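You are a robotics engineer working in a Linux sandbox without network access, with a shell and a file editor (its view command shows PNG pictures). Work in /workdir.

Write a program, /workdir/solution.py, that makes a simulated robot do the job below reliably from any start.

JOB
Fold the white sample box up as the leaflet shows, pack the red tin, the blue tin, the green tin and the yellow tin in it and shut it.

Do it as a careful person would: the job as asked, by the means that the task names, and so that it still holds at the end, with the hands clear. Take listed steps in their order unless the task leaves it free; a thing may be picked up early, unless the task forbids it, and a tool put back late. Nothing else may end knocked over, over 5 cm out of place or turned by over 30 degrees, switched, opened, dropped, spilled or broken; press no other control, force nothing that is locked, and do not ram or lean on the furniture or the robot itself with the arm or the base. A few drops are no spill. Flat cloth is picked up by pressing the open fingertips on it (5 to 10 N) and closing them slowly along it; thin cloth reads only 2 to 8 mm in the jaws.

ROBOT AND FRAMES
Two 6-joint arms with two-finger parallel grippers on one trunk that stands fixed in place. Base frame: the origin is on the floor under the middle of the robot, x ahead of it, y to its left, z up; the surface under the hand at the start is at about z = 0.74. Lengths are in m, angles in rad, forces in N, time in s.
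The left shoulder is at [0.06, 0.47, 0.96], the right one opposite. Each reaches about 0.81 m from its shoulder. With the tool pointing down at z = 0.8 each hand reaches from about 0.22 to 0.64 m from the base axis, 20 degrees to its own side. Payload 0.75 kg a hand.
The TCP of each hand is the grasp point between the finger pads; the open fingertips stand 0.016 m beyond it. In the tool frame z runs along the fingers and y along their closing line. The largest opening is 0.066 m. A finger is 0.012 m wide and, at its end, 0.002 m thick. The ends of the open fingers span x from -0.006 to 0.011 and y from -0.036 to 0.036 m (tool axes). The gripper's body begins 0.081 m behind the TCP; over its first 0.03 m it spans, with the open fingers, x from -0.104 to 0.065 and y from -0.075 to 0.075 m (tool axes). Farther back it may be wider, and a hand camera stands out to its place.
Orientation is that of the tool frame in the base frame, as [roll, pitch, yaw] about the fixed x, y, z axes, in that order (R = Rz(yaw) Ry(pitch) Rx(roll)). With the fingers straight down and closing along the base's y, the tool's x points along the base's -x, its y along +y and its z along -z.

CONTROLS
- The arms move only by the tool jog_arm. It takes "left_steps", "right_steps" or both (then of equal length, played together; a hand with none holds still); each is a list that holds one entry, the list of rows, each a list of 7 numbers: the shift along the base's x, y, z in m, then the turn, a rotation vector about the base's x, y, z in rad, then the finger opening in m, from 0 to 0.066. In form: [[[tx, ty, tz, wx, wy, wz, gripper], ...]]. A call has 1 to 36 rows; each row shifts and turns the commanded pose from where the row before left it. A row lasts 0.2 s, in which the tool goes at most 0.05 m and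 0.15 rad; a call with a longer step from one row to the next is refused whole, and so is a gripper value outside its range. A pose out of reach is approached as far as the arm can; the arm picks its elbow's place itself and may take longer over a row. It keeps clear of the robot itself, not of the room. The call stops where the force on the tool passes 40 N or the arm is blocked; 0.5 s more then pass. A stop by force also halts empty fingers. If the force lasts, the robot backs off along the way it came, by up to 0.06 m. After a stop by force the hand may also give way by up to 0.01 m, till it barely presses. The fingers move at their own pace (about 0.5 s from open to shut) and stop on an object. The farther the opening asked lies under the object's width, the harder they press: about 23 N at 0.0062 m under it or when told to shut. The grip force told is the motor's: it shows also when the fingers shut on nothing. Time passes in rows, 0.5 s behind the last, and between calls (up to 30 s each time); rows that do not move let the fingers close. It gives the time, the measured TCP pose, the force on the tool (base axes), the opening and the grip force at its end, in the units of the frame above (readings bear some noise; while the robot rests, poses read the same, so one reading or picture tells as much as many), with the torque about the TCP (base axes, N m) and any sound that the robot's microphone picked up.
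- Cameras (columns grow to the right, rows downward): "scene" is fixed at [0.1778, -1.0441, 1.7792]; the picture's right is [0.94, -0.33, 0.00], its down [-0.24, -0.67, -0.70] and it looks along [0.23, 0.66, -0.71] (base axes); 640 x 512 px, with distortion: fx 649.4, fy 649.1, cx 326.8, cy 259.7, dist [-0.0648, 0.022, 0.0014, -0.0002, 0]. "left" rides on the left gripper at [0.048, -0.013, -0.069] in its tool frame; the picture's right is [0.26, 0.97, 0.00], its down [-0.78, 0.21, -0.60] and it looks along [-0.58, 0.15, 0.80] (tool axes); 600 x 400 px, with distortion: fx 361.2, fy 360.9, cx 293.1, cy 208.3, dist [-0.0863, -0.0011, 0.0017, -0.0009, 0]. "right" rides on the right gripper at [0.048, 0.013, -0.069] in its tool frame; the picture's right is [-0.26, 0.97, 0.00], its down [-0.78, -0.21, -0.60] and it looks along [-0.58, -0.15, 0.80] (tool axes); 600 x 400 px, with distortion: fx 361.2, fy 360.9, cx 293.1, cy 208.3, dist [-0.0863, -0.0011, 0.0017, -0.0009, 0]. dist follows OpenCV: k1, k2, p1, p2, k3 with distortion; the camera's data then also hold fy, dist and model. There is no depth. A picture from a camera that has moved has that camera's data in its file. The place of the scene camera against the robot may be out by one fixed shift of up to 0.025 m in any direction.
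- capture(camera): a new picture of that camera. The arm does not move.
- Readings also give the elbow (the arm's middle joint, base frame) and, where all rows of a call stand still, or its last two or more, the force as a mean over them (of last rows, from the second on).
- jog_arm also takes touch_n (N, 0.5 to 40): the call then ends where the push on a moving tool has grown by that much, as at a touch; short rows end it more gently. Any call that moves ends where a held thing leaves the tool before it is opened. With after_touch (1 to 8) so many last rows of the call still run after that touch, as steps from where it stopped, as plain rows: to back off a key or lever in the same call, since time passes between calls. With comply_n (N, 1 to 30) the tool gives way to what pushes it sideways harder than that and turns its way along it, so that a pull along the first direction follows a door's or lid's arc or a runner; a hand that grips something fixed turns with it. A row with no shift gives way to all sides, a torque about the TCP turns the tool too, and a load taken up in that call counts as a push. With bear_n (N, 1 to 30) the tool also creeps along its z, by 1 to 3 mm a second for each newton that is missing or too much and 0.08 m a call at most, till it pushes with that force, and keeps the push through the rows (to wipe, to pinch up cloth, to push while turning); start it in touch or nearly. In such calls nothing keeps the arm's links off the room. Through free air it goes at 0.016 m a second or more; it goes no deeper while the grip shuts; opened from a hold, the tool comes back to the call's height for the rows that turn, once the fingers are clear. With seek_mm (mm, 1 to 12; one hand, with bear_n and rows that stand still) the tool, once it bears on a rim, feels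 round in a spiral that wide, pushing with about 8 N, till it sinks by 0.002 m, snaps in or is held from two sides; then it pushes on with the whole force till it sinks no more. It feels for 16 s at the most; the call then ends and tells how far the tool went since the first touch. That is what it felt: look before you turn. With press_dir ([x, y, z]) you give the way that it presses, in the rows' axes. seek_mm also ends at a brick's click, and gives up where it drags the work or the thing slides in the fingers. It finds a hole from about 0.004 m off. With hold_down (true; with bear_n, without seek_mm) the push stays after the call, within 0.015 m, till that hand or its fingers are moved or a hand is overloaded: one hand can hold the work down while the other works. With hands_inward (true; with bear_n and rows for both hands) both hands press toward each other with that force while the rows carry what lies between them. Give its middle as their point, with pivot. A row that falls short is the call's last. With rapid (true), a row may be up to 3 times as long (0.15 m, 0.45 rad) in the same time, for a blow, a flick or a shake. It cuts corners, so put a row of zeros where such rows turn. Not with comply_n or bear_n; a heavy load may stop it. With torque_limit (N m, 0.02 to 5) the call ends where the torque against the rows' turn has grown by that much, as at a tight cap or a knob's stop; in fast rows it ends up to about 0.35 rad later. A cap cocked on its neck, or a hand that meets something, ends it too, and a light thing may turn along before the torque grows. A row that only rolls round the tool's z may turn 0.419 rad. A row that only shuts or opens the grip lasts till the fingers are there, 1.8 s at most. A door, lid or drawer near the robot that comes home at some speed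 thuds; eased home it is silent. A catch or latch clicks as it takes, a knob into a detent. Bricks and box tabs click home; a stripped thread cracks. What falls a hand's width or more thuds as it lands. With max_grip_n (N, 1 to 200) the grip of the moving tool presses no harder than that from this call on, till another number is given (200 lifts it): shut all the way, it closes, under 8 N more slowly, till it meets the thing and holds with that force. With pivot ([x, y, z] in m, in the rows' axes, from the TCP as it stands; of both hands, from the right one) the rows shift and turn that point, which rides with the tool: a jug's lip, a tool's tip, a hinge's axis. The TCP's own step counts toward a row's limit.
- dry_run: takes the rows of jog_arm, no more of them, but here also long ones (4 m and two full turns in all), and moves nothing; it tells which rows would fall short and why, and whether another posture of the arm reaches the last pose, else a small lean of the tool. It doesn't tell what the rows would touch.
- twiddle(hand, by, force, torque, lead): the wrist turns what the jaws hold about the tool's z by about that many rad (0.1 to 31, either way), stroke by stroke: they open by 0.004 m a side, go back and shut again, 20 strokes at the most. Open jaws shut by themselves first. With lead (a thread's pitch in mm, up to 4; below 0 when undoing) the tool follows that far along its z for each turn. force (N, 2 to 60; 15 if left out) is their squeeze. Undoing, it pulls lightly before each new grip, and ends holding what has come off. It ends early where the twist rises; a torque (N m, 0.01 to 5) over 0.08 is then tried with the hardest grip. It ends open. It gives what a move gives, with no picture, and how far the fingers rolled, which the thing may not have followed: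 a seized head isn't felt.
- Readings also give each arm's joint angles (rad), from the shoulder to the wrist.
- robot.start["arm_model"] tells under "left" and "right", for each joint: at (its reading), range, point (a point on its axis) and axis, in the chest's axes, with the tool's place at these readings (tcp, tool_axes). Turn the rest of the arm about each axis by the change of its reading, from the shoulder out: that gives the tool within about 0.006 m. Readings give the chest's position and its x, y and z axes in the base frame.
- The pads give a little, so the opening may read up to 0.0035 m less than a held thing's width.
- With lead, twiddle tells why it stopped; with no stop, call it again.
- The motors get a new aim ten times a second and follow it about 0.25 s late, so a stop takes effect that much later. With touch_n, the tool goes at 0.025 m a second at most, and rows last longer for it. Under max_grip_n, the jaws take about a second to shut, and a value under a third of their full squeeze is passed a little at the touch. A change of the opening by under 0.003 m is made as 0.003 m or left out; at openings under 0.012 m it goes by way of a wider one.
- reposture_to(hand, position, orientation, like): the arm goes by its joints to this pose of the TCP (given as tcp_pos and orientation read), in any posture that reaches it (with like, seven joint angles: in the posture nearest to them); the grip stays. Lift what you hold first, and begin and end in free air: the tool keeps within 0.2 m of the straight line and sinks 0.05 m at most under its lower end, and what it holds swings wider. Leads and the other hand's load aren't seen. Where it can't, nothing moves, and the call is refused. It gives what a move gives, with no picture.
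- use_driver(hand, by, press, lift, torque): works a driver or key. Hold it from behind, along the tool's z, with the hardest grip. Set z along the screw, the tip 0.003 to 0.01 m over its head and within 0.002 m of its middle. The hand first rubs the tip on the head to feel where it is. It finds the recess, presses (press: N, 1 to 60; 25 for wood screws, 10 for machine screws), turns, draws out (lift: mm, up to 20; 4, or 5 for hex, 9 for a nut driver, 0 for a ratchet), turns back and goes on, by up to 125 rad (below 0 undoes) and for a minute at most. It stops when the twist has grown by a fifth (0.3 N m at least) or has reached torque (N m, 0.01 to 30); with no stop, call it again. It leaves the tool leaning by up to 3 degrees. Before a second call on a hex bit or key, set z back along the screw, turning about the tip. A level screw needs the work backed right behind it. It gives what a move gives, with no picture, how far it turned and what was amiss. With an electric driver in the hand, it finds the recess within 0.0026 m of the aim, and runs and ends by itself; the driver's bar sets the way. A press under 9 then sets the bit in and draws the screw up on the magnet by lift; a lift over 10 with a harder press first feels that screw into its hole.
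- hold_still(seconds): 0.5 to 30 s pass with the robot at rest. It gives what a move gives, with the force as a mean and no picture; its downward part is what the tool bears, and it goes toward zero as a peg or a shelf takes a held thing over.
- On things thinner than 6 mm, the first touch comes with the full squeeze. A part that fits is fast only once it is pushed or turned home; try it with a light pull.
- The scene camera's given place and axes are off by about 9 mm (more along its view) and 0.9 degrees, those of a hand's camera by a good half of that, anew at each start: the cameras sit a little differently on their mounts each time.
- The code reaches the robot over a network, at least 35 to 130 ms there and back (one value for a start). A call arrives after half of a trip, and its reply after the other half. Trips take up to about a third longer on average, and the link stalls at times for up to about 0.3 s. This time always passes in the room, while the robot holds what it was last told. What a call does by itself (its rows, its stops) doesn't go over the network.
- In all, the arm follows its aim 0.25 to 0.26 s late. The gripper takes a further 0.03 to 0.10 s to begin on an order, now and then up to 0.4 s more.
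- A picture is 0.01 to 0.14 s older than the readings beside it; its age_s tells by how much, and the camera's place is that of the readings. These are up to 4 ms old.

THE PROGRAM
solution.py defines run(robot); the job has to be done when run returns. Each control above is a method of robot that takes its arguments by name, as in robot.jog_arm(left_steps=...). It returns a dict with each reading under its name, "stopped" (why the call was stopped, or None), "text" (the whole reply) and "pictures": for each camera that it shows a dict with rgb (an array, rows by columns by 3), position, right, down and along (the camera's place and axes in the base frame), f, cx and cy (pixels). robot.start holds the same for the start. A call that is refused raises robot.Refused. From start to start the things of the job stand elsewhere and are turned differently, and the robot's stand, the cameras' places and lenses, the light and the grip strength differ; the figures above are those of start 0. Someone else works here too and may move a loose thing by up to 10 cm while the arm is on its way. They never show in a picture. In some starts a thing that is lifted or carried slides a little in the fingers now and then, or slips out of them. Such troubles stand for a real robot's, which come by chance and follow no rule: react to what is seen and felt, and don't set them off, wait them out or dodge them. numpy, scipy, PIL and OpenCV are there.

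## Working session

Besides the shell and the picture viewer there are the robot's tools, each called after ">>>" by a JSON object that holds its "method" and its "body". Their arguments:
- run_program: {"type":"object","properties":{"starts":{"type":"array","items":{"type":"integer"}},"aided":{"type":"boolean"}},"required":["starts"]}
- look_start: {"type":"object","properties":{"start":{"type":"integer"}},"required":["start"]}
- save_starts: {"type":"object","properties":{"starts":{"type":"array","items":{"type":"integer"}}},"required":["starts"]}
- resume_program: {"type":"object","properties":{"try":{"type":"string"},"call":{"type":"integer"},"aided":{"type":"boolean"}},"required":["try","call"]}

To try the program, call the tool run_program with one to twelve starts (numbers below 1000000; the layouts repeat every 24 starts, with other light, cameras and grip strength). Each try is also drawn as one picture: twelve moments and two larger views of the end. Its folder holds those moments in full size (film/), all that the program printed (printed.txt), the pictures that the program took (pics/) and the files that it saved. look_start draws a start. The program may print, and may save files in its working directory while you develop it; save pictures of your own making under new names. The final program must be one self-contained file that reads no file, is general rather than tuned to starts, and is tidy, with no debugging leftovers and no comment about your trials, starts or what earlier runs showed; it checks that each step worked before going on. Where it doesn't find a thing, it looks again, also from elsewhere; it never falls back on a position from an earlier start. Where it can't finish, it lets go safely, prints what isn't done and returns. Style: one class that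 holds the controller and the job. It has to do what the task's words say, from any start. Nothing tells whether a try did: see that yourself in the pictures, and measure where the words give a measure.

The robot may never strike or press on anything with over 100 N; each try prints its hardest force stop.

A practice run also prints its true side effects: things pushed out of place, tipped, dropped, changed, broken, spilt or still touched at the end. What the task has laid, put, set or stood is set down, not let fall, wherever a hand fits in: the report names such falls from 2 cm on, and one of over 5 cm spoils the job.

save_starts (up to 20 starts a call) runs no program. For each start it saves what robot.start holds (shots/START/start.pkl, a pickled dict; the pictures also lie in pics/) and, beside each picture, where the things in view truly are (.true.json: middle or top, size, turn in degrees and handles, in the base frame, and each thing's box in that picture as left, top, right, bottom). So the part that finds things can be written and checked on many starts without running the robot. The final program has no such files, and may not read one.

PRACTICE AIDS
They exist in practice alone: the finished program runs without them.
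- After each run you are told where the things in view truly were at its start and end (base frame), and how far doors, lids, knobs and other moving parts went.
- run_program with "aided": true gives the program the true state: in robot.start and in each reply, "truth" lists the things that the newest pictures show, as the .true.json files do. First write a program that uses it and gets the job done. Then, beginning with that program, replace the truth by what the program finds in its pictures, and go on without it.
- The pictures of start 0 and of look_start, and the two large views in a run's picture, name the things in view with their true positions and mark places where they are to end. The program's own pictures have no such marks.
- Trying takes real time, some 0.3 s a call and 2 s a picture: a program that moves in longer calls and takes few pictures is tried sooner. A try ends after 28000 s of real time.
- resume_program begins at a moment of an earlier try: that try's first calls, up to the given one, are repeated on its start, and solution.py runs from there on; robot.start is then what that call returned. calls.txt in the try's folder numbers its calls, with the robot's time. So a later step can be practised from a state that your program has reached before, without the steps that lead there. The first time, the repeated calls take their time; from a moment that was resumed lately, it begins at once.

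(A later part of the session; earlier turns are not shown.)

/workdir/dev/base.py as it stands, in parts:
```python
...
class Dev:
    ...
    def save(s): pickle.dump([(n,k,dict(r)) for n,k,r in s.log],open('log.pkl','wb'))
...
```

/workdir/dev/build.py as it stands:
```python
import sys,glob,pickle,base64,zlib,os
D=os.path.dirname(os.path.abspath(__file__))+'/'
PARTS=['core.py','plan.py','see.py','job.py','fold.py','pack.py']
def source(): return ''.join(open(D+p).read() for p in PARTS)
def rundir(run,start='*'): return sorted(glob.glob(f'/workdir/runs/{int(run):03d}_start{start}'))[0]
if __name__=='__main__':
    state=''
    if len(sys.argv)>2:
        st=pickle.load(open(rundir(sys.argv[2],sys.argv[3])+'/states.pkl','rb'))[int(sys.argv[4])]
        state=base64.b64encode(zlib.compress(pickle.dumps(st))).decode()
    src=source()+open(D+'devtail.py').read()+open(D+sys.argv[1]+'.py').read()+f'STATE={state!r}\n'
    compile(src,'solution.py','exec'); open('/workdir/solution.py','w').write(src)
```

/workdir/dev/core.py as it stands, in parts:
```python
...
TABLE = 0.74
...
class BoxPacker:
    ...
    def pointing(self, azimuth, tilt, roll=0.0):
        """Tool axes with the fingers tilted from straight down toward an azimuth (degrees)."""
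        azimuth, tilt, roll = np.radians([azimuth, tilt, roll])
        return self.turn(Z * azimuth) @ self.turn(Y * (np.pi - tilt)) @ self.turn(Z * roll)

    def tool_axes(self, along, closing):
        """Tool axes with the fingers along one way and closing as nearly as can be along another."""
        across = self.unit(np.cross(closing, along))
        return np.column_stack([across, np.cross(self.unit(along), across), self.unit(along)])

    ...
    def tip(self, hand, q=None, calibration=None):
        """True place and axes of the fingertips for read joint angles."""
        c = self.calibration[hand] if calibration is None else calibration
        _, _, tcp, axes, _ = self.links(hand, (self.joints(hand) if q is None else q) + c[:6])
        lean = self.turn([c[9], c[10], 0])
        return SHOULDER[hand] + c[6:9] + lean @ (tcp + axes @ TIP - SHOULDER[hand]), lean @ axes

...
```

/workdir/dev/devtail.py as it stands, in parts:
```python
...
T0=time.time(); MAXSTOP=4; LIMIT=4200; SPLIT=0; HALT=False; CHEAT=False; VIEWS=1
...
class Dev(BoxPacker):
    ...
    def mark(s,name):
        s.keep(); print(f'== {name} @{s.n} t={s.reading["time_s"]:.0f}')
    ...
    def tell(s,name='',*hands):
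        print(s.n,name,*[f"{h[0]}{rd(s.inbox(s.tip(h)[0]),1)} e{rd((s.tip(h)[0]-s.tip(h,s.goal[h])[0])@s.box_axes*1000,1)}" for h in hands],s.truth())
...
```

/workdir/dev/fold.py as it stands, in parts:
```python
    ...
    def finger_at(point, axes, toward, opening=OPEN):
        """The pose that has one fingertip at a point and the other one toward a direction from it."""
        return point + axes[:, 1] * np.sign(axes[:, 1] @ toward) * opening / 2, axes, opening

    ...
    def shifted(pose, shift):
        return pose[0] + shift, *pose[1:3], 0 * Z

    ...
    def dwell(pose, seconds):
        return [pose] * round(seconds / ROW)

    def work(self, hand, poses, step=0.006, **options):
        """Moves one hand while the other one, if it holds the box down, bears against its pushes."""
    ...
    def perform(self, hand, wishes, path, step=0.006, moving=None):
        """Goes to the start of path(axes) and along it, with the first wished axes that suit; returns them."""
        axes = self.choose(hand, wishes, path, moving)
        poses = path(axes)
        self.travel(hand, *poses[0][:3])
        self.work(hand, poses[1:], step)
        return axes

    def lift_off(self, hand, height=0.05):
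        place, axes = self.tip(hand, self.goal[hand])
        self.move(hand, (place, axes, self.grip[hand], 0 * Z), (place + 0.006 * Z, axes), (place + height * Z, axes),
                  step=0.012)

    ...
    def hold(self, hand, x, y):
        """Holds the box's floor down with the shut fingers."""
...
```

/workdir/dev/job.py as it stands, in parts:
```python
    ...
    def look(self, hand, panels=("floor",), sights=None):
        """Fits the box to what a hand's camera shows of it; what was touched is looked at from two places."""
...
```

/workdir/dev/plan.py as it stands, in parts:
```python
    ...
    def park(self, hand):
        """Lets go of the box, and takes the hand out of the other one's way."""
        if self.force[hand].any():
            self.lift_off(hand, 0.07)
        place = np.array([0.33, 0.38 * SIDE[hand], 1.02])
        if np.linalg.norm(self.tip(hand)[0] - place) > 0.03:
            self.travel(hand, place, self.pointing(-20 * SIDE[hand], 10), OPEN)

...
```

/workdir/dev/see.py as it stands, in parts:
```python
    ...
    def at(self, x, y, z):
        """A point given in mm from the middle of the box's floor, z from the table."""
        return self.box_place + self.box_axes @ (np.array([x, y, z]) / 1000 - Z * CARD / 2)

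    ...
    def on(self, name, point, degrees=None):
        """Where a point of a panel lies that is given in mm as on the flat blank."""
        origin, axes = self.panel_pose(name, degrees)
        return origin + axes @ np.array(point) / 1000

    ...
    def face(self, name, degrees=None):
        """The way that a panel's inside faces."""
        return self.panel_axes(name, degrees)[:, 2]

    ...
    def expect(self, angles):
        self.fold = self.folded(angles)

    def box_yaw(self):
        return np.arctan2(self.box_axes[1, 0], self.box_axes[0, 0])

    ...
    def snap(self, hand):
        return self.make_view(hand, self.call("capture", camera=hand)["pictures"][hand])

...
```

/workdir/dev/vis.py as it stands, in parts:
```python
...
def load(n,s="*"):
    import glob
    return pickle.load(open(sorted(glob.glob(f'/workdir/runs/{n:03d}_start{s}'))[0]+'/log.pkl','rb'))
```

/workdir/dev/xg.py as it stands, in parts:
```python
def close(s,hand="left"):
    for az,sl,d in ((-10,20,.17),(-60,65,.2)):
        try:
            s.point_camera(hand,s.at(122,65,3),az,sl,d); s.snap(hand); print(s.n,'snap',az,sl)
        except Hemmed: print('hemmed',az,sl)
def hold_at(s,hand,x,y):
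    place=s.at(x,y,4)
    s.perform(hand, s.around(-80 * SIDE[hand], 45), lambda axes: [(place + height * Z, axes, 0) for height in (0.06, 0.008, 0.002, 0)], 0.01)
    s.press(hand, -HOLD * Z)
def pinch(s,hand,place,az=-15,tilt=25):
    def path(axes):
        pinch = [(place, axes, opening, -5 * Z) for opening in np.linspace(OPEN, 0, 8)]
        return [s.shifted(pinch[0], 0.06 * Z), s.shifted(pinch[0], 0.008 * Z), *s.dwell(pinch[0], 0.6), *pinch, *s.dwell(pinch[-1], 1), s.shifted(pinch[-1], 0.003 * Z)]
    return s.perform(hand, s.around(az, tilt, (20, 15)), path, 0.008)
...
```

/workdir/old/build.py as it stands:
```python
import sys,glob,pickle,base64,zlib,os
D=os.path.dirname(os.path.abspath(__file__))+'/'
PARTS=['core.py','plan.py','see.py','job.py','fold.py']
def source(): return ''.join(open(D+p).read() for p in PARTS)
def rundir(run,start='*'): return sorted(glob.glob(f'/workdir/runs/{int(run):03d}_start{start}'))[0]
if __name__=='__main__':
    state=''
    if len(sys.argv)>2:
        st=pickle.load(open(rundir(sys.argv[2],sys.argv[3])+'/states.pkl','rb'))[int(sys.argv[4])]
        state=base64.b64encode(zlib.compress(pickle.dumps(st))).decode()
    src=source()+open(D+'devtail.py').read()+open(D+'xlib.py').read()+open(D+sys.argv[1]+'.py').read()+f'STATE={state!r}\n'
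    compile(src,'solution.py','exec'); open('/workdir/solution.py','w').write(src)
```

>>> {"method": "resume_program", "body": {"try": "081_start26", "call": 59, "aided": true}}

```text
start 26: the program ran to its end; ended at 207 s after 18 calls; force stops 0; side effects: sample box right side is still touched; shirt is still touched; picture: runs/082_start26/film.png
truly, at the start (base frame, m): white sample box middle [0.471, -0.059, 0.745], turned -4.0 degrees; red tin middle [0.319, -0.265, 0.754], turned -101.0 degrees; white sample box inside top [0.471, -0.057, 0.747], turned -4.0 degrees; blue tin middle [0.397, -0.264, 0.754], turned -92.0 degrees; green tin middle [0.475, -0.263, 0.754], turned -83.0 degrees; yellow tin middle [0.553, -0.262, 0.754], turned -74.0 degrees; tin carrier middle [0.436, -0.264, 0.743], turned -89.0 degrees; green cloth middle [0.46, -0.464, 0.758], its own corners [[0.438, -0.356, 0.741], [0.443, -0.473, 0.745], [0.451, -0.629, 0.741], [0.55, -0.395, 0.741]], 38% lying open; white sample box inner wall middle [0.46, -0.205, 0.746], turned to 0.3 degrees (shut 90.0, open 0.0); white sample box wall top middle [0.462, -0.183, 0.746], turned to 0.4 degrees (shut 90.0, open 0.0); white sample box left front ear middle [0.353, -0.153, 0.742], turned to 0.6 degrees (shut 90.0, open 0.0); white sample box front wall middle [0.464, -0.16, 0.745], turned to 0.8 degrees (shut 90.0, open 0.0); white sample box left side middle [0.36, -0.051, 0.742], turned to 0.0 degrees (shut 90.0, open 0.0); white sample box left back ear middle [0.368, 0.05, 0.743], turned to -0.0 degrees (shut 90.0, open 0.0); white sample box right front ear middle [0.574, -0.169, 0.748], turned to -0.0 degrees (shut 90.0, open 0.0); white sample box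 left lid wing middle [0.385, 0.148, 0.742], turned to 0.1 degrees (shut 90.0, open 0.0)
truly, at the end (base frame, m): white sample box middle [0.412, -0.007, 0.743], turned -2.0 degrees; red tin middle [0.319, -0.265, 0.754], turned -101.0 degrees; white sample box inside top [0.412, -0.005, 0.744], turned -2.0 degrees; blue tin middle [0.397, -0.264, 0.754], turned -92.0 degrees; green tin middle [0.475, -0.263, 0.754], turned -83.0 degrees; yellow tin middle [0.553, -0.262, 0.754], turned -74.0 degrees; white sample box right side middle [0.523, -0.01, 0.746], turned to 9.1 degrees (shut 90.0, open 0.0); white sample box right back ear middle [0.525, 0.09, 0.749], turned to 4.0 degrees (shut 90.0, open 0.0); white sample box back wall middle [0.415, 0.094, 0.744], turned to -0.9 degrees (shut 90.0, open 0.0); white sample box right lid wing middle [0.52, 0.19, 0.743], turned to 0.3 degrees (shut 90.0, open 0.0); white sample box front wall middle [0.409, -0.108, 0.741], turned to 0.8 degrees (shut 90.0, open 0.0); white sample box wall top middle [0.408, -0.131, 0.742], turned to 0.9 degrees (shut 90.0, open 0.0); white sample box lid middle [0.418, 0.19, 0.743], turned to -0.2 degrees (shut 90.0, open 0.0); white sample box inner wall middle [0.407, -0.153, 0.742], turned to 1.0 degrees (shut 90.0, open 0.0); blue work t-shirt middle [0.692, -0.002, 0.772], its own corners (two of the hem, then the upper outer ends) [[0.78, -0.004, 0.741], [0.537, 0.019, 0.752], [0.549, 0.079, 0.746], [0.706, 0.036, 0.741]], the middle of its top edge [0.662, 0.099, 0.743], 16% lying open; white sample box left side middle [0.301, -0.003, 0.743], turned to 0.2 degrees (shut 90.0, open 0.0)
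truly, parts that move: white sample box inner wall turns from 90 (shut) to 0 (open) degrees: 0.3 at the start, 0.3 to 1 on the way, 1 at the end; white sample box wall top turns from 90 (shut) to 0 (open) degrees: 0.4 at the start, 0.4 to 0.9 on the way, 0.9 at the end; white sample box left front ear turns from 90 (shut) to 0 (open) degrees: 0.6 at the start, 0.6 to 0.7 on the way, 0.7 at the end; white sample box front wall turns from 90 (shut) to 0 (open) degrees: 0.8 at the start, 0.4 to 0.8 on the way, 0.8 at the end; white sample box left side turns from 90 (shut) to 0 (open) degrees: 0 at the start, 0 to 0.2 on the way, 0.2 at the end; white sample box left back ear turns from 90 (shut) to 0 (open) degrees: -0 at the start, -0 to -0 on the way, -0 at the end; white sample box right front ear turns from 90 (shut) to 0 (open) degrees: -0 at the start, -0 to 0.7 on the way, 0.7 at the end; white sample box left lid wing turns from 90 (shut) to 0 (open) degrees: 0.1 at the start, 0.1 to 1.2 on the way, 1.2 at the end
63 held r[99.4, 6.8, 2.7] e[-0.6, 1.8, -1.3] box [411, -8, 742] y-3 t0 inner=1 wL?=1 beR=2 sR=2
== held @63 t=182
65 pinched l[119.9, 79.5, 5.4] e[2.9, 1.4, -2.6] r[99.4, 7.6, 2.8] e[-0.6, 2.6, -1.2] box [412, -7, 742] y-2 t0 inner=1 wL?=1 beR=5 sR=7
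0.0042 445.2726261615753
== pinched @66 t=198
67 pull 3 l[118.4, 81.2, 6.5] e[1.4, 3.1, -6.9] r[98.9, 8.2, 3.1] e[-1.1, 3.2, -0.9] box [412, -7, 742] y-2 t0 inner=1 wL?=1 beR=4 sR=8
0.0041 [18.3, -15.0, -16.0] 480
69 pull 6 l[117.1, 81.5, 7.5] e[0.2, 3.5, -7.0] r[98.4, 8.6, 3.5] e[-1.6, 3.6, -0.5] box [411, -7, 742] y-2 t0 inner=1 wL?=1 beR=4 sR=8
0.0039 [17.6, -15.1, -19.1] 515
71 pull 9 l[116.8, 81.6, 8.0] e[-0.2, 3.6, -7.5] r[98.5, 8.8, 3.8] e[-1.5, 3.8, -0.2] box [411, -7, 742] y-1 t0 inner=1 wL?=1 beR=4 sR=9
0.0039 [8.5, -5.7, -21.9] 553
73 pull 12 l[117.3, 81.8, 9.0] e[0.3, 3.7, -7.0] r[98.8, 9.0, 4.2] e[-1.2, 4.0, 0.2] box [412, -7, 742] y-2 t1 inner=1 wL?=1 beR=3 sR=9
0.0039 [13.2, -10.4, -23.4] 588
75 pull 12 l[117.7, 81.7, 9.7] e[0.8, 3.6, -7.3] r[99.0, 9.0, 4.4] e[-1.0, 4.0, 0.4] box [412, -7, 742] y-2 t1 inner=1 wL?=1 beR=3 sR=9
0.0039 [12.7, -10.7, -24.2] 618
 0@0 1@31
77  box [412, -7, 743] y-2 t1 inner=1 wL?=1 beR=4 sR=9
== end @77 t=206
```

```bash
cd /workdir && ls runs/082_start26/pics | grep png | tail -12; python3 - <<'E'
from PIL import Image
import glob
fs=sorted(glob.glob('runs/082_start26/pics/*.png'))
fs=[f for f in fs if 'scene' not in f][-7:]
fs=[fs[0],fs[2],fs[-2],fs[-1]]
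print(fs)
W=Image.new('RGB',(1500,1000))
for i,f in enumerate(fs): W.paste(Image.open(f).resize((750,500),Image.BICUBIC).point(lambda v:min(255,int(255*(v/255)**0.7))),((i%2)*750,(i//2)*500))
W.save('v/a.png')
E
```

```text
078_left.png
087_right.png
089_right.png
091_right.png
093_right.png
095_right.png
097_right.png
098_left.png
['runs/082_start26/pics/087_right.png', 'runs/082_start26/pics/091_right.png', 'runs/082_start26/pics/097_right.png', 'runs/082_start26/pics/098_left.png']
```

View /workdir/v/a.png

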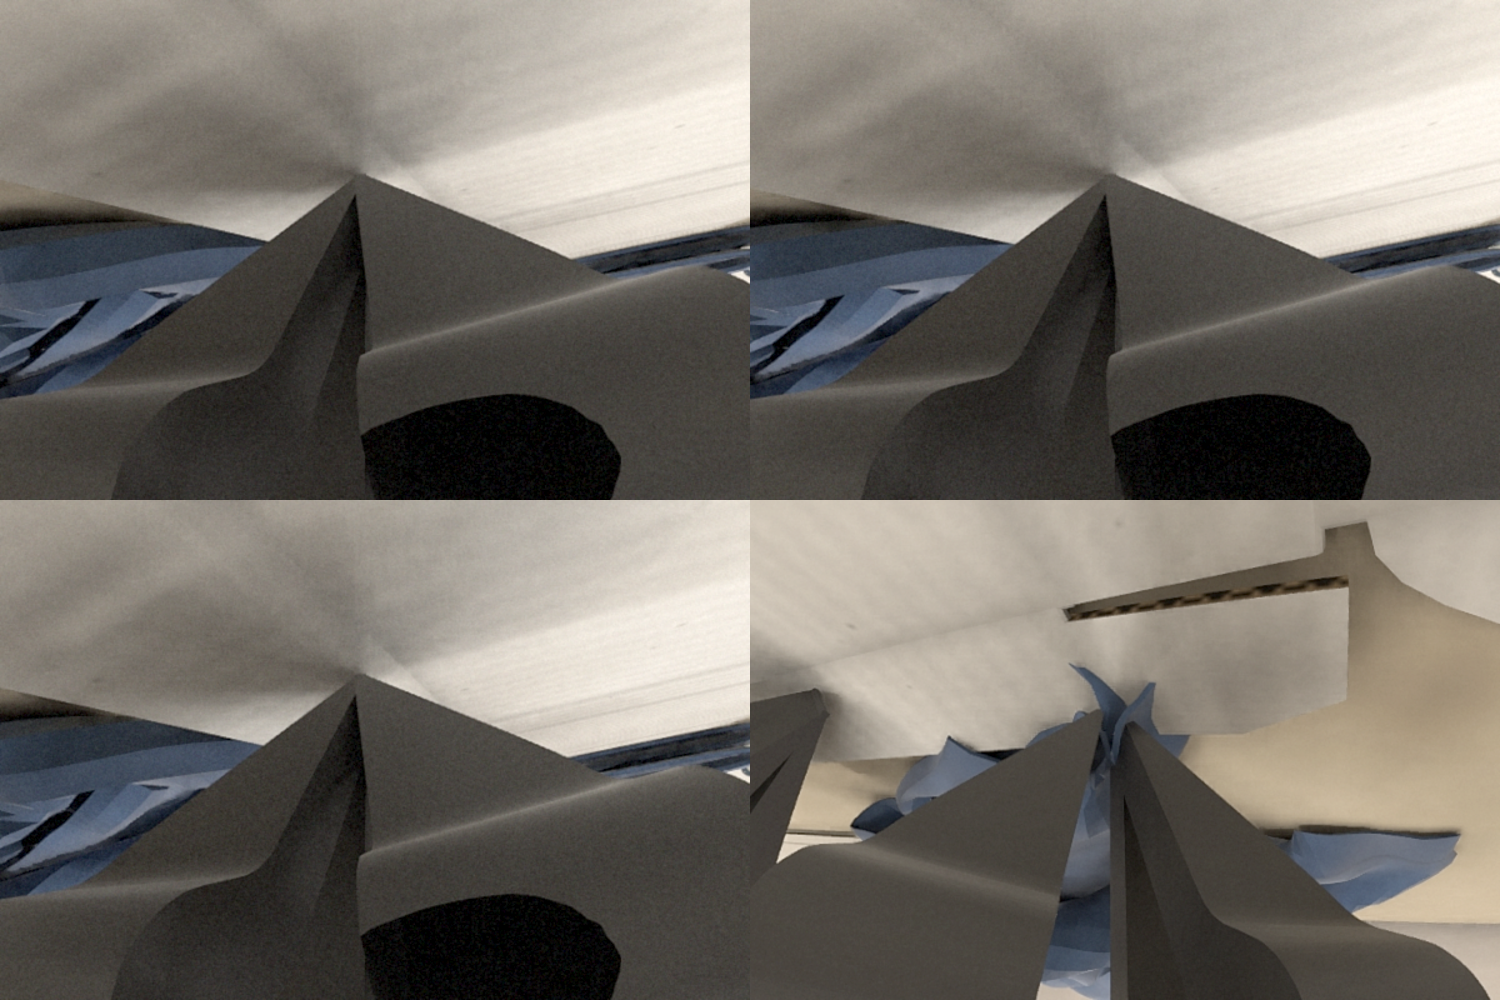

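```bash
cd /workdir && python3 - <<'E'
import pickle
st=pickle.load(open('runs/081_start26/states.pkl','rb'))[59]
for k in ('right back ear','right side','white sample box','right lid wing'): print(k,{a:b for a,b in st['tr'][k].items() if a in('centre','now','pivot','n','tilt')})
print(st['box_place'],st['box_axes'],st['fold'])
E
grep -n "def on\b" -A14 dev/see.py; grep -n "def face" -A6 dev/see.py;  grep -n "def panel_axes" -A6 dev/see.py; grep -n "def expect" -A8 dev/see.py; sed -n 20,64p dev/plan.py
```

```text
right back ear {'centre': [0.527, 0.086, 0.746], 'pivot': [0.526, 0.064, 0.745], 'now': 1.0, 'n': 59}
right side {'centre': [0.522, -0.014, 0.744], 'pivot': [0.502, -0.013, 0.743], 'now': 1.6, 'n': 59}
white sample box {'centre': [0.411, -0.009, 0.743], 'tilt': 1, 'n': 59}
right lid wing {'centre': [0.523, 0.186, 0.743], 'pivot': [0.508, 0.184, 0.743], 'now': 0.3, 'n': 59}
[ 0.39848482 -0.01091625  0.74113716] [[ 0.99838053  0.0566765   0.00490828]
 [-0.0566571   0.99838567 -0.00400374]
 [-0.00512727  0.00371917  0.99997994]] [ 0.00000000e+00 -2.79272308e-02 -2.42394074e-02  3.88936777e-03
  1.96427512e-02  1.86950293e-02  1.37905667e-02  3.35773991e-02
 -8.62079986e-03 -1.26219220e-02 -1.94585686e-03 -3.10273139e-03
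  1.02503400e-03 -1.13779058e-03  7.45851942e-13]
89:    def on(self, name, point, degrees=None):
90-        """Where a point of a panel lies that is given in mm as on the flat blank."""
91-        origin, axes = self.panel_pose(name, degrees)
92-        return origin + axes @ np.array(point) / 1000
93-
94-    def panel_axes(self, name, degrees=None):
95-        return self.panel_pose(name, degrees)[1]
96-
97-    def face(self, name, degrees=None):
98-        """The way that a panel's inside faces."""
99-        return self.panel_axes(name, degrees)[:, 2]
100-
101-    def angle(self, name):
102-        return np.degrees(self.fold[self.names.index(name)])
103-
97:    def face(self, name, degrees=None):
98-        """The way that a panel's inside faces."""
99-        return self.panel_axes(name, degrees)[:, 2]
100-
101-    def angle(self, name):
102-        return np.degrees(self.fold[self.names.index(name)])
103-
94:    def panel_axes(self, name, degrees=None):
95-        return self.panel_pose(name, degrees)[1]
96-
97-    def face(self, name, degrees=None):
98-        """The way that a panel's inside faces."""
99-        return self.panel_axes(name, degrees)[:, 2]
100-
104:    def expect(self, angles):
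105-        self.fold = self.folded(angles)
106-
107-    def box_yaw(self):
108-        return np.arctan2(self.box_axes[1, 0], self.box_axes[0, 0])
109-
110-    # ------------------------------------------------------------------ pictures
111-
112-    @staticmethod
        body = (BODY[:, 0] + grid * BODY[:, 1]).reshape(-1, 3)
        return pose[0] + fingers @ pose[1].T, pose[0] + body @ pose[1].T

    def card_points(self, moving=None):
        """Points on the box's edges and faces, but for a panel that is being moved and those that it carries."""
        origins, axes = self.panels()
        keep = ~self.carries[self.names.index(moving), self.card_panel] if moving else slice(None)
        panel = self.card_panel[keep]
        return origins[panel] + np.einsum("nij,nj->ni", axes[panel], self.card_point[keep])

    def arm_gap(self, q, grip):
        """Distance between the two arms, for joint angles and openings by hand."""
        poses = {hand: self.tip(hand, q[hand]) for hand in HANDS}
        forearms = {hand: np.linspace(*self.links(hand, q[hand])[:2], 9) for hand in HANDS}
        gaps = [np.linalg.norm(forearms["left"][:, None] - forearms["right"], axis=2).min() - 0.08]
        for hand, other in OTHER.items():
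            points = np.vstack(self.hand_points(poses[other], grip[other]))
            gaps += [*self.hand_distance(points, poses[hand], grip[hand]),
                     min(self.hand_distance(forearms[other], poses[hand], grip[hand])) - 0.04]
        return min(gaps)

    def room_gap(self, points):
        """Distance of points from the table, the cloths around the work, the robot's stand and the leaflet."""
        x, y, z = points.T
        cloths = np.maximum(np.minimum(0.32 - np.abs(y), np.maximum(0.57 - x, -0.17 - y)), z - 0.79)
        return min((z - TABLE).min(), cloths.min(), np.maximum(x - 0.178, z - 0.86).min(),
                   np.max([0.82 * (self.leaflet_foot - x + 0.7 * (z - TABLE)), y + 0.12, z - 1.01], axis=0).min())

    def free_gap(self, hand, q, grip, card):
        """How far a hand that is on its way stays from all else."""
        pose = self.tip(hand, q)
        other = OTHER[hand]
        return min(*self.hand_distance(card, pose, grip), self.room_gap(np.vstack(self.hand_points(pose, grip))),
                   self.arm_gap({hand: q, other: self.joints(other)}, {hand: grip, other: self.grip[other]}) - 0.005)

    def ease(self, hand, place, axes, grip, card):
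        """The least room, in m, that the joints and the hand's body have at a pose for work."""
        q, other = self.joints_for(hand, place, axes), OTHER[hand]
        room = 0.15 * self.joint_room(q)
        if room < 0:
            return room
        return min(room, self.room_gap(self.hand_points((place, axes), grip)[1]),
                   self.hand_distance(card, (place, axes), grip)[1],
                   self.arm_gap({hand: q, other: self.joints(other)}, {hand: grip, other: self.grip[other]}))
```

```bash
cd /workdir && python3 - <<'E'
src=open('dev/xg.py').read().split('def exp')[0]
src+='''
def exp(s):
    global LIMIT; LIMIT=2400
    s.hold("right",-30,30); s.look("left"); s.tell('held','right'); s.mark('held')
    name,hand="back ear right","left"; inward=-s.box_axes[:,1]
    def pose(axes,angle,push=0,y=108):
        return (*s.finger_at(s.on(name,(113,y,-1.5),angle),axes,inward,0.036),push*s.face(name,angle))
    def low(axes,y,push):
        return (*s.finger_at(s.at(114,y,0)*[1,1,0]+(TABLE+0.001)*Z,axes,inward,0.036),-push*Z)
    def path(axes):
        first=low(axes,131,0)
        return [s.shifted(first,0.04*Z),s.shifted(first,0.006*Z),*s.dwell(low(axes,131,3),0.6),*s.dwell(low(axes,114,2),0.6)]
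    axes=s.perform(hand,[s.box_axes@s.pointing(-90,40,90)],path,0.005); s.tell('under','left'); s.snap('left'); print(round(time.time()-T0))
    for stages in (((20,1),(45,2)),((70,2),(95,3)),((120,3),(145,4),(145,4),(145,4),(145,4),(145,4))):
        s.work(hand,[pose(axes,*a) for a in stages]); s.tell(str(stages[-1]),'left'); s.snap('left'); print(round(time.time()-T0))
    s.mark('bent')
    last=pose(axes,70)
    s.work(hand,[pose(axes,120),pose(axes,95),last,s.shifted(last,0.05*Z)]); s.tell('left','left'); s.mark('let')
    s.expect({name:85}); close(s); s.tell(); print(round(time.time()-T0))
'''
open('dev/xh.py','w').write(src)
E
python3 dev/build.py xh 81 26 59 && echo built
```

```text
built
```

>>> {"method": "resume_program", "body": {"try": "081_start26", "call": 59, "aided": true}}

```text
start 26: the program ran to its end; ended at 220 s after 22 calls; force stops 0; side effects: sample box is still touched; picture: runs/083_start26/film.png
truly, at the start (base frame, m): white sample box middle [0.471, -0.059, 0.745], turned -4.0 degrees; red tin middle [0.319, -0.265, 0.754], turned -101.0 degrees; white sample box inside top [0.471, -0.057, 0.747], turned -4.0 degrees; blue tin middle [0.397, -0.264, 0.754], turned -92.0 degrees; green tin middle [0.475, -0.263, 0.754], turned -83.0 degrees; yellow tin middle [0.553, -0.262, 0.754], turned -74.0 degrees; tin carrier middle [0.436, -0.264, 0.743], turned -89.0 degrees; green cloth middle [0.46, -0.464, 0.758], its own corners [[0.438, -0.356, 0.741], [0.443, -0.473, 0.745], [0.451, -0.629, 0.741], [0.55, -0.395, 0.741]], 38% lying open; white sample box inner wall middle [0.46, -0.205, 0.746], turned to 0.3 degrees (shut 90.0, open 0.0); white sample box wall top middle [0.462, -0.183, 0.746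], turned to 0.4 degrees (shut 90.0, open 0.0); white sample box left front ear middle [0.353, -0.153, 0.742], turned to 0.6 degrees (shut 90.0, open 0.0); white sample box front wall middle [0.464, -0.16, 0.745], turned to 0.8 degrees (shut 90.0, open 0.0); white sample box left side middle [0.36, -0.051, 0.742], turned to 0.0 degrees (shut 90.0, open 0.0); white sample box left back ear middle [0.368, 0.05, 0.743], turned to -0.0 degrees (shut 90.0, open 0.0); white sample box right front ear middle [0.574, -0.169, 0.748], turned to -0.0 degrees (shut 90.0, open 0.0); white sample box left lid wing middle [0.385, 0.148, 0.742], turned to 0.1 degrees (shut 90.0, open 0.0)
truly, at the end (base frame, m): white sample box middle [0.413, -0.014, 0.741], turned -10.0 degrees; red tin middle [0.319, -0.265, 0.754], turned -101.0 degrees; white sample box inside top [0.413, -0.013, 0.743], turned -10.0 degrees; blue tin middle [0.397, -0.264, 0.754], turned -92.0 degrees; green tin middle [0.475, -0.263, 0.754], turned -83.0 degrees; yellow tin middle [0.553, -0.262, 0.754], turned -74.0 degrees; white sample box lid middle [0.447, 0.18, 0.742], turned to -0.0 degrees (shut 90.0, open 0.0); white sample box back wall middle [0.43, 0.086, 0.742], turned to 0.0 degrees (shut 90.0, open 0.0); white sample box left side middle [0.303, 0.005, 0.742], turned to 0.4 degrees (shut 90.0, open 0.0); white sample box right lid wing middle [0.548, 0.165, 0.742], turned to 0.3 degrees (shut 90.0, open 0.0); white sample box right back ear middle [0.539, 0.065, 0.747], turned to 8.9 degrees (shut 90.0, open 0.0); white sample box left back ear middle [0.321, 0.104, 0.742], turned to 0.1 degrees (shut 90.0, open 0.0); white sample box front wall middle [0.395, -0.114, 0.742], turned to 0.6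 degrees (shut 90.0, open 0.0); white sample box lid flap middle [0.463, 0.27, 0.742], turned to 0.9 degrees (shut 90.0, open 0.0); white sample box right side middle [0.522, -0.034, 0.743], turned to 4.9 degrees (shut 90.0, open 0.0); white sample box left front ear middle [0.286, -0.096, 0.742], turned to 0.7 degrees (shut 90.0, open 0.0)
truly, parts that move: white sample box inner wall turns from 90 (shut) to 0 (open) degrees: 0.3 at the start, 0.3 to 1 on the way, 1 at the end; white sample box wall top turns from 90 (shut) to 0 (open) degrees: 0.4 at the start, 0.4 to 0.9 on the way, 0.7 at the end; white sample box left front ear turns from 90 (shut) to 0 (open) degrees: 0.6 at the start, 0.6 to 0.7 on the way, 0.7 at the end; white sample box front wall turns from 90 (shut) to 0 (open) degrees: 0.8 at the start, 0.6 to 0.8 on the way, 0.6 at the end; white sample box left side turns from 90 (shut) to 0 (open) degrees: 0 at the start, 0 to 0.4 on the way, 0.4 at the end; white sample box left back ear turns from 90 (shut) to 0 (open) degrees: -0 at the start, -0 to 0.1 on the way, 0.1 at the end; white sample box right front ear turns from 90 (shut) to 0 (open) degrees: -0 at the start, -0 to 0.7 on the way, 0.7 at the end; white sample box left lid wing turns from 90 (shut) to 0 (open) degrees: 0.1 at the start, 0.1 to 0.1 on the way, 0.1 at the end
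67 held r[-30.4, 30.2, 3.8] e[1.8, 1.9, 1.2] box [414, -8, 741] y-3 t0 inner=1 wL?=1 beR=1 sR=4
== held @67 t=191
69 under l[115.7, 105.5, 9.2] e[1.7, 5.3, -4.4] box [414, -8, 741] y-3 t0 inner?=1 wL?=1 beR=6 sR=4
59
71 (45, 2) l[112.4, 85.7, 32.8] e[-0.7, -0.9, -0.1] box [414, -8, 741] y-3 t0 inner?=1 wL?=1 beR=47 sR=5
80
73 (95, 3) l[111.0, 60.4, 43.7] e[-2.2, -3.0, 1.0] box [414, -8, 741] y-3 t0 inner=1 wL?=1 beR=97 sR=4
122
75 (145, 4) l[116.0, 46.1, 28.0] e[2.9, 5.1, -3.2] box [413, -14, 742] y-10 t0 inner?=1 wL?=1 beR=88 sR=7
202
== bent @76 t=207
77 left l[114.4, 78.1, 89.4] e[1.3, 2.0, -0.9] box [413, -14, 741] y-10 t0 inner?=1 wL?=1 beR=9 sR=5
== let @77 t=211
79 snap -10 20
81 snap -60 65
81  box [413, -14, 741] y-10 t0 inner?=1 wL?=1 beR=9 sR=5
284
 0@0 1@31
81  box [413, -14, 741] y-10 t0 inner?=1 wL?=1 beR=9 sR=5
== end @81 t=220
```

```bash
cd /workdir && cat > dev/v.py <<'E'
import sys,glob
from PIL import Image
fs=[f for f in sorted(glob.glob(f'/workdir/runs/{sys.argv[1]}*/pics/*.png'),key=lambda f:int(f.split('/')[-1].split('_')[0])) if 'scene' not in f][-int(sys.argv[2]):]
print([f.split('/')[-1] for f in fs])
W=Image.new('RGB',(1200,400*((len(fs)+1)//2)))
for i,f in enumerate(fs): W.paste(Image.open(f).point(lambda v:min(255,int(255*(v/255)**0.75))),((i%2)*600,(i//2)*400))
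W.save('/workdir/v/a.png')
E
python3 dev/v.py 083 6
```

```text
['092_left.png', '094_left.png', '096_left.png', '099_left.png', '102_left.png', '105_left.png']
```

View /workdir/v/a.png

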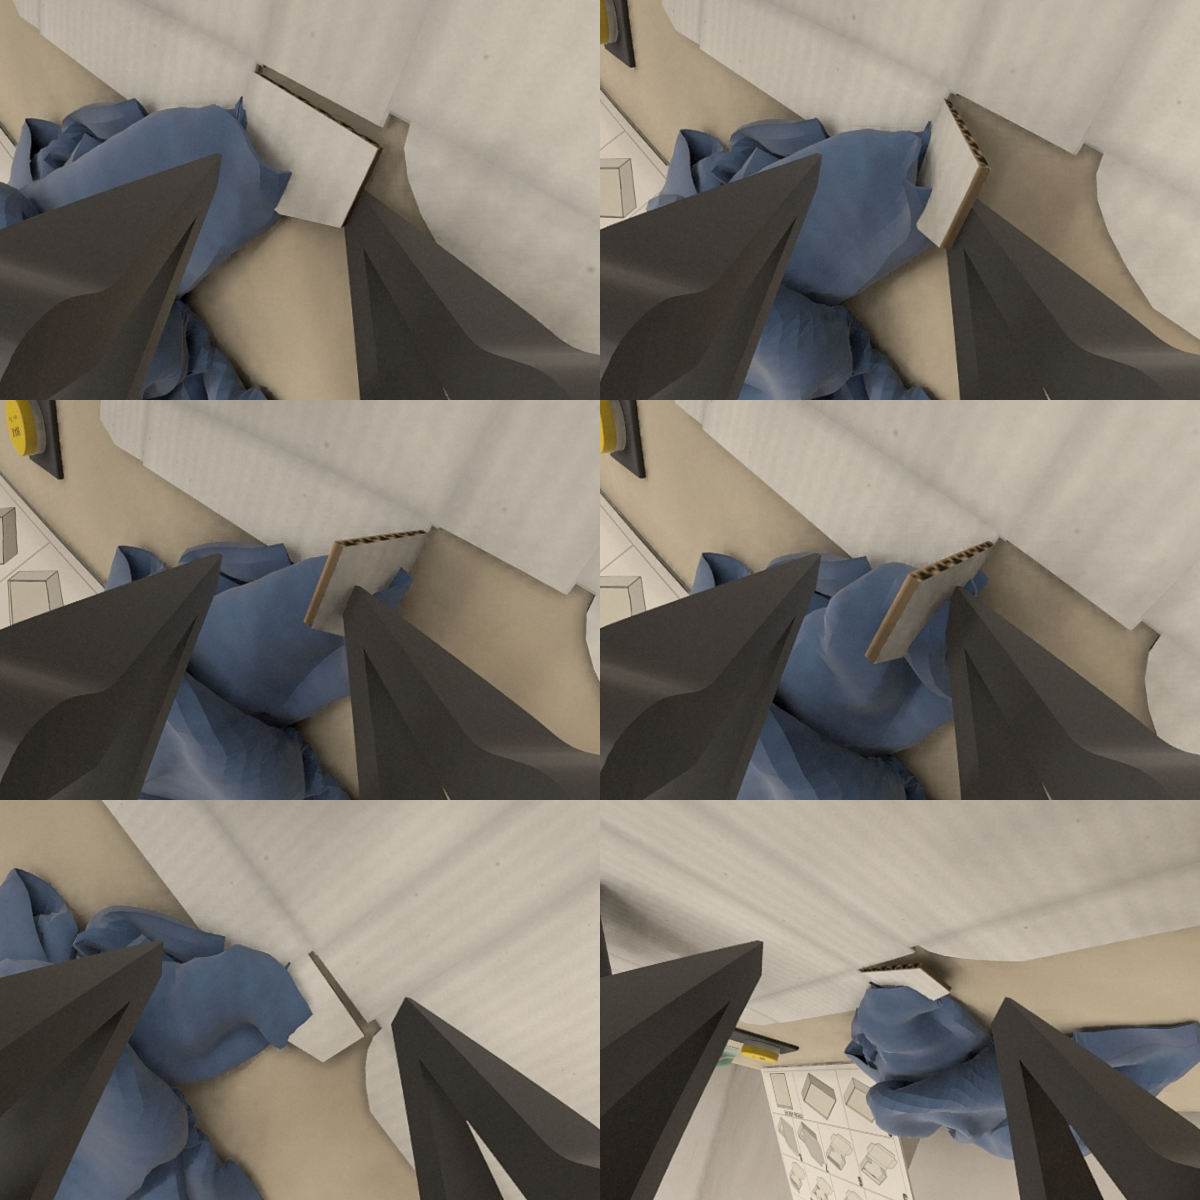

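```bash
cd /workdir && python3 - <<'E'
from PIL import Image
P='runs/083_start26/pics/'
c=[(94,(250,70,430,250)),(96,(280,90,460,270)),(99,(250,100,430,280)),(102,(200,110,380,290)),(105,(220,110,400,290)),(92,(190,50,370,230))]
W=Image.new('RGB',(1620,1080))
for i,(n,b) in enumerate(c):
    im=Image.open(P+f'{n:03d}_left.png').crop(b).resize((540,540),Image.BICUBIC).point(lambda v:min(255,int(255*(v/255)**0.65)))
    W.paste(im,((i%3)*540,(i//3)*540))
W.save('v/a.png')
E
```

```text
(no output)
```

View /workdir/v/a.png

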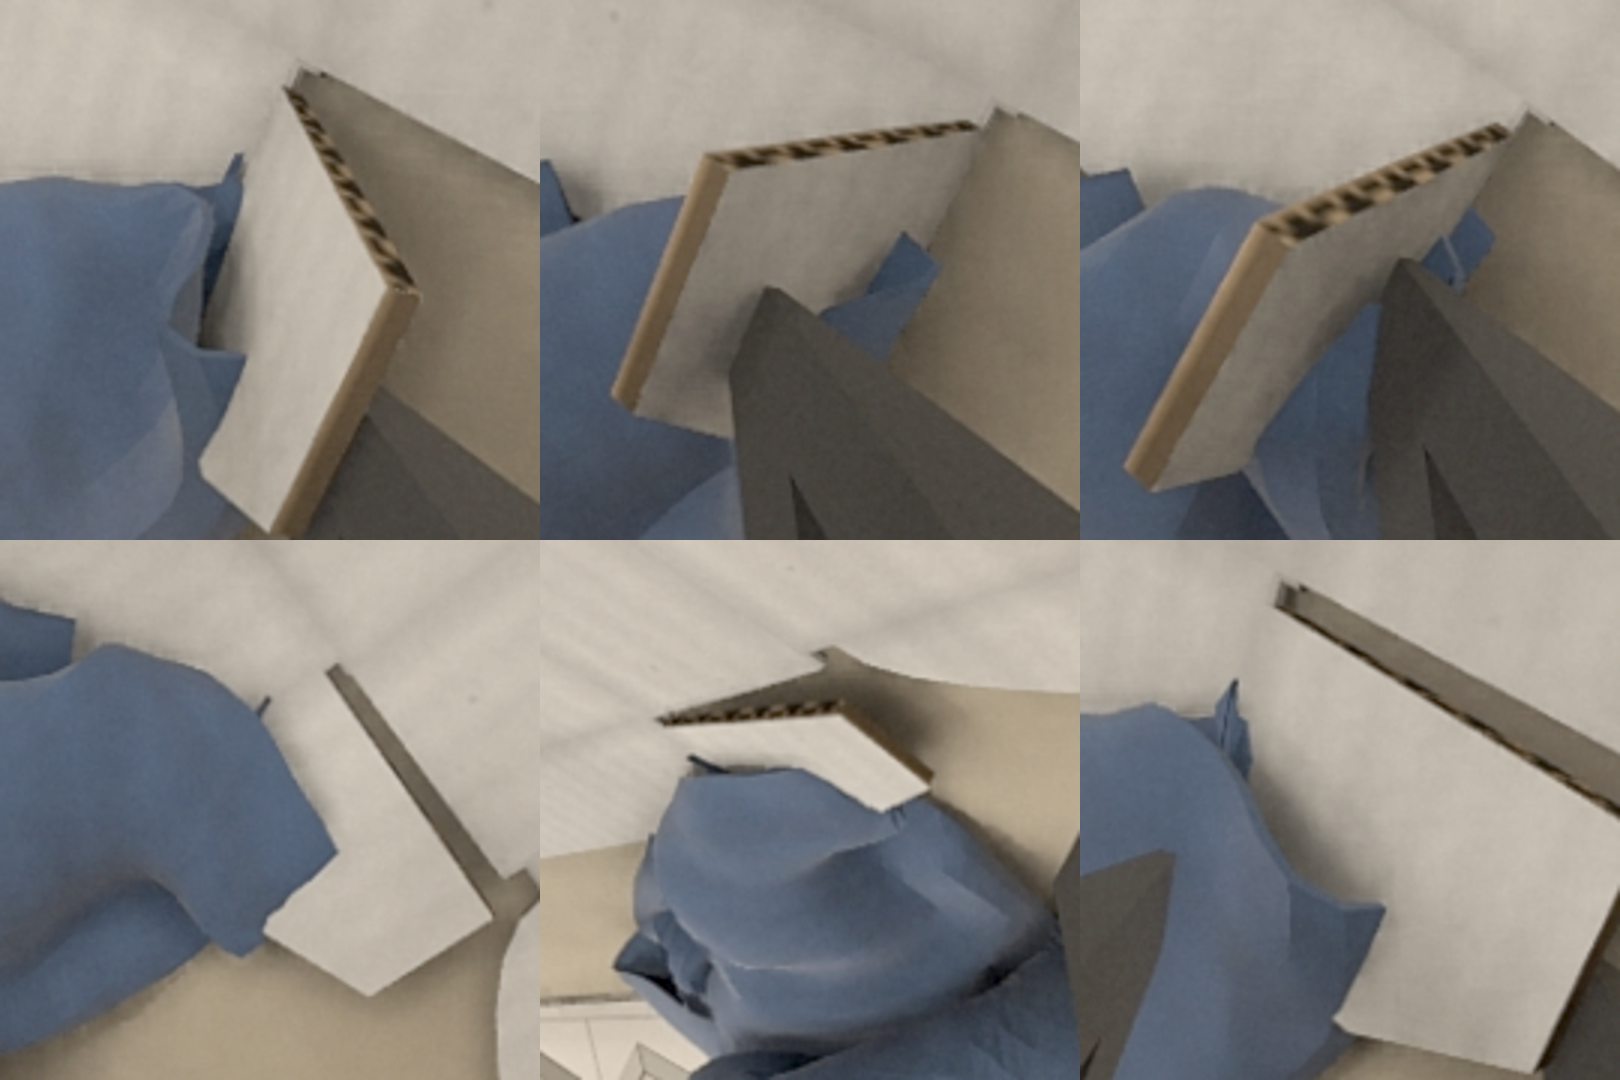

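```bash
cd /workdir && python3 - <<'E'
src=open('dev/xg.py').read().split('def exp')[0]
src+='''
def exp(s):
    global LIMIT; LIMIT=2400
    s.expect({"back ear right":9}); s.look("left"); s.tell('seen'); print(s.box_place,np.degrees(s.box_yaw()))
    s.lift_off("right",0.03); s.park("left"); hold_at(s,"right",40,62); s.tell('held','right'); s.mark('held')
    place=s.at(143,76,4)
    axes=pinch(s,"left",place,-20,35); s.tell('pinched','left','right'); print(s.reading['left_grip_width'],time.time()-T0); s.snap('left'); s.mark('pinched')
    out=s.box_axes[:,0]
    for pull in (3,6,9,12,15,15):
        here=s.tip('left')[0]
        if (here-place)@out>0.05: break
        s.work('left',s.dwell((place+((here-place)@out+0.008)*out+0.005*Z,axes,0,pull*out),0.8))
        s.tell(f'pull {pull}','left','right'); print(s.reading['left_grip_width'],s.reading['left_wrist_force'],round(time.time()-T0)); s.snap('left')
'''
open('dev/xi.py','w').write(src)
E
python3 dev/build.py xi 83 26 81 && echo built
```

```text
built
```

>>> {"method": "resume_program", "body": {"try": "083_start26", "call": 81, "aided": true}}

```text
start 26: the program ran to its end; ended at 237 s after 7 calls; force stops 0; side effects: sample box is still touched; picture: runs/084_start26/film.png
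truly, at the start (base frame, m): white sample box middle [0.471, -0.059, 0.745], turned -4.0 degrees; red tin middle [0.319, -0.265, 0.754], turned -101.0 degrees; white sample box inside top [0.471, -0.057, 0.747], turned -4.0 degrees; blue tin middle [0.397, -0.264, 0.754], turned -92.0 degrees; green tin middle [0.475, -0.263, 0.754], turned -83.0 degrees; yellow tin middle [0.553, -0.262, 0.754], turned -74.0 degrees; tin carrier middle [0.436, -0.264, 0.743], turned -89.0 degrees; green cloth middle [0.46, -0.464, 0.758], its own corners [[0.438, -0.356, 0.741], [0.443, -0.473, 0.745], [0.451, -0.629, 0.741], [0.55, -0.395, 0.741]], 38% lying open; white sample box inner wall middle [0.46, -0.205, 0.746], turned to 0.3 degrees (shut 90.0, open 0.0); white sample box wall top middle [0.462, -0.183, 0.746], turned to 0.4 degrees (shut 90.0, open 0.0); white sample box left front ear middle [0.353, -0.153, 0.742], turned to 0.6 degrees (shut 90.0, open 0.0); white sample box front wall middle [0.464, -0.16, 0.745], turned to 0.8 degrees (shut 90.0, open 0.0); white sample box left side middle [0.36, -0.051, 0.742], turned to 0.0 degrees (shut 90.0, open 0.0); white sample box left back ear middle [0.368, 0.05, 0.743], turned to -0.0 degrees (shut 90.0, open 0.0); white sample box right front ear middle [0.574, -0.169, 0.748], turned to -0.0 degrees (shut 90.0, open 0.0); white sample box left lid wing middle [0.385, 0.148, 0.742], turned to 0.1 degrees (shut 90.0, open 0.0)
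truly, at the end (base frame, m): white sample box middle [0.416, -0.009, 0.741], turned -4.0 degrees; red tin middle [0.319, -0.265, 0.754], turned -101.0 degrees; white sample box inside top [0.416, -0.007, 0.743], turned -4.0 degrees; blue tin middle [0.397, -0.264, 0.754], turned -92.0 degrees; green tin middle [0.475, -0.263, 0.754], turned -83.0 degrees; yellow tin middle [0.553, -0.262, 0.754], turned -74.0 degrees; white sample box back wall middle [0.424, 0.092, 0.741], turned to 0.0 degrees (shut 90.0, open 0.0); white sample box right side middle [0.527, -0.017, 0.743], turned to 5.5 degrees (shut 90.0, open 0.0); white sample box right back ear middle [0.534, 0.083, 0.745], turned to 4.5 degrees (shut 90.0, open 0.0); white sample box front wall middle [0.409, -0.11, 0.742], turned to 0.5 degrees (shut 90.0, open 0.0); white sample box lid middle [0.431, 0.188, 0.741], turned to -0.0 degrees (shut 90.0, open 0.0); white sample box right front ear middle [0.519, -0.119, 0.744], turned to 0.6 degrees (shut 90.0, open 0.0); white sample box left side middle [0.305, -0.001, 0.742], turned to 0.4 degrees (shut 90.0, open 0.0); white sample box right lid wing middle [0.532, 0.183, 0.742], turned to 0.3 degrees (shut 90.0, open 0.0); white sample box left back ear middle [0.313, 0.099, 0.742], turned to 0.1 degrees (shut 90.0, open 0.0); white sample box wall top middle [0.407, -0.133, 0.742], turned to 0.7 degrees (shut 90.0, open 0.0)
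truly, parts that move: white sample box inner wall turns from 90 (shut) to 0 (open) degrees: 0.3 at the start, 0.3 to 1 on the way, 0.9 at the end; white sample box wall top turns from 90 (shut) to 0 (open) degrees: 0.4 at the start, 0.4 to 0.9 on the way, 0.7 at the end; white sample box left front ear turns from 90 (shut) to 0 (open) degrees: 0.6 at the start, 0.6 to 0.7 on the way, 0.7 at the end; white sample box front wall turns from 90 (shut) to 0 (open) degrees: 0.8 at the start, 0.5 to 0.8 on the way, 0.5 at the end; white sample box left side turns from 90 (shut) to 0 (open) degrees: 0 at the start, 0 to 0.4 on the way, 0.4 at the end; white sample box left back ear turns from 90 (shut) to 0 (open) degrees: -0 at the start, -0 to 0.1 on the way, 0.1 at the end; white sample box right front ear turns from 90 (shut) to 0 (open) degrees: -0 at the start, -0 to 0.7 on the way, 0.6 at the end; white sample box left lid wing turns from 90 (shut) to 0 (open) degrees: 0.1 at the start, 0.1 to 0.1 on the way, 0.1 at the end
83 seen box [413, -14, 741] y-10 t0 wL?=1 beR=8 sR=5
[ 0.4007 -0.0165  0.7406] -9.882294216435378
88 held r[43.0, 62.7, 3.1] e[3.0, 0.7, -0.9] box [416, -9, 741] y-4 t0 wL?=1 beR=4 sR=6
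== held @88 t=237
  why (joints, room, card, arm): [129, 13, 48, 148, 12, 141, 26, 43, -22] at [0, 2, 2, 2, 2, 2, 2, 2, 0]
  why (joints, room, card, arm): [129, 13, 50, 146, 10, 20, 14, 14, -22] at [0, 2, 2, 2, 2, 0, 2, 2, 0]
Traceback (most recent call last): 2044, in run 2067, in exp 2060, in pinch 1106, in perform 1994, in choose 426, in choose
<run_path>.Hemmed: the left hand has no room for its work

 0@0 1@31
88  box [416, -9, 741] y-4 t0 wL?=1 beR=4 sR=6
== end @88 t=237
```

```bash
cd /workdir && python3 - <<'E'
src=open('dev/xg.py').read().split('def pinch')[0]
src+='''
def pinch(s,hand,place):
    def path(axes):
        pinch = [(place, axes, opening, -5 * Z) for opening in np.linspace(0.06, 0, 8)]
        return [s.shifted(pinch[0], 0.06 * Z), s.shifted(pinch[0], 0.008 * Z), *s.dwell(pinch[0], 0.6), *pinch, *s.dwell(pinch[-1], 1), s.shifted(pinch[-1], 0.003 * Z)]
    return s.perform(hand, [s.tool_axes(np.array([a,-b,-1]),s.box_axes[:,1]) for a,b in((.3,0),(.15,0),(0,0),(.15,.1),(0,.1))], path, 0.008)
'''
open('dev/xlib.py','w').write(src)
src+='''
def exp(s):
    global LIMIT; LIMIT=2400
    s.look("left"); s.tell('seen'); print(s.box_place,np.degrees(s.box_yaw()))
    place=s.at(143,76,4)
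    axes=pinch(s,"left",place); s.tell('pinched','left','right'); print(s.reading['left_grip_width'],time.time()-T0); s.snap('left'); s.mark('pinched')
    out=s.box_axes[:,0]
    for pull in (3,6,9,12,15,15):
        here=s.tip('left')[0]
        if (here-place)@out>0.05: break
        s.work('left',s.dwell((place+((here-place)@out+0.008)*out+0.005*Z,axes,0,pull*out),0.8))
        s.tell(f'pull {pull}','left','right'); print(s.reading['left_grip_width'],s.reading['left_wrist_force'],round(time.time()-T0)); s.snap('left')
'''
open('dev/xi.py','w').write(src)
E
python3 dev/build.py xi 84 26 88 && echo built
```

```text
built
```

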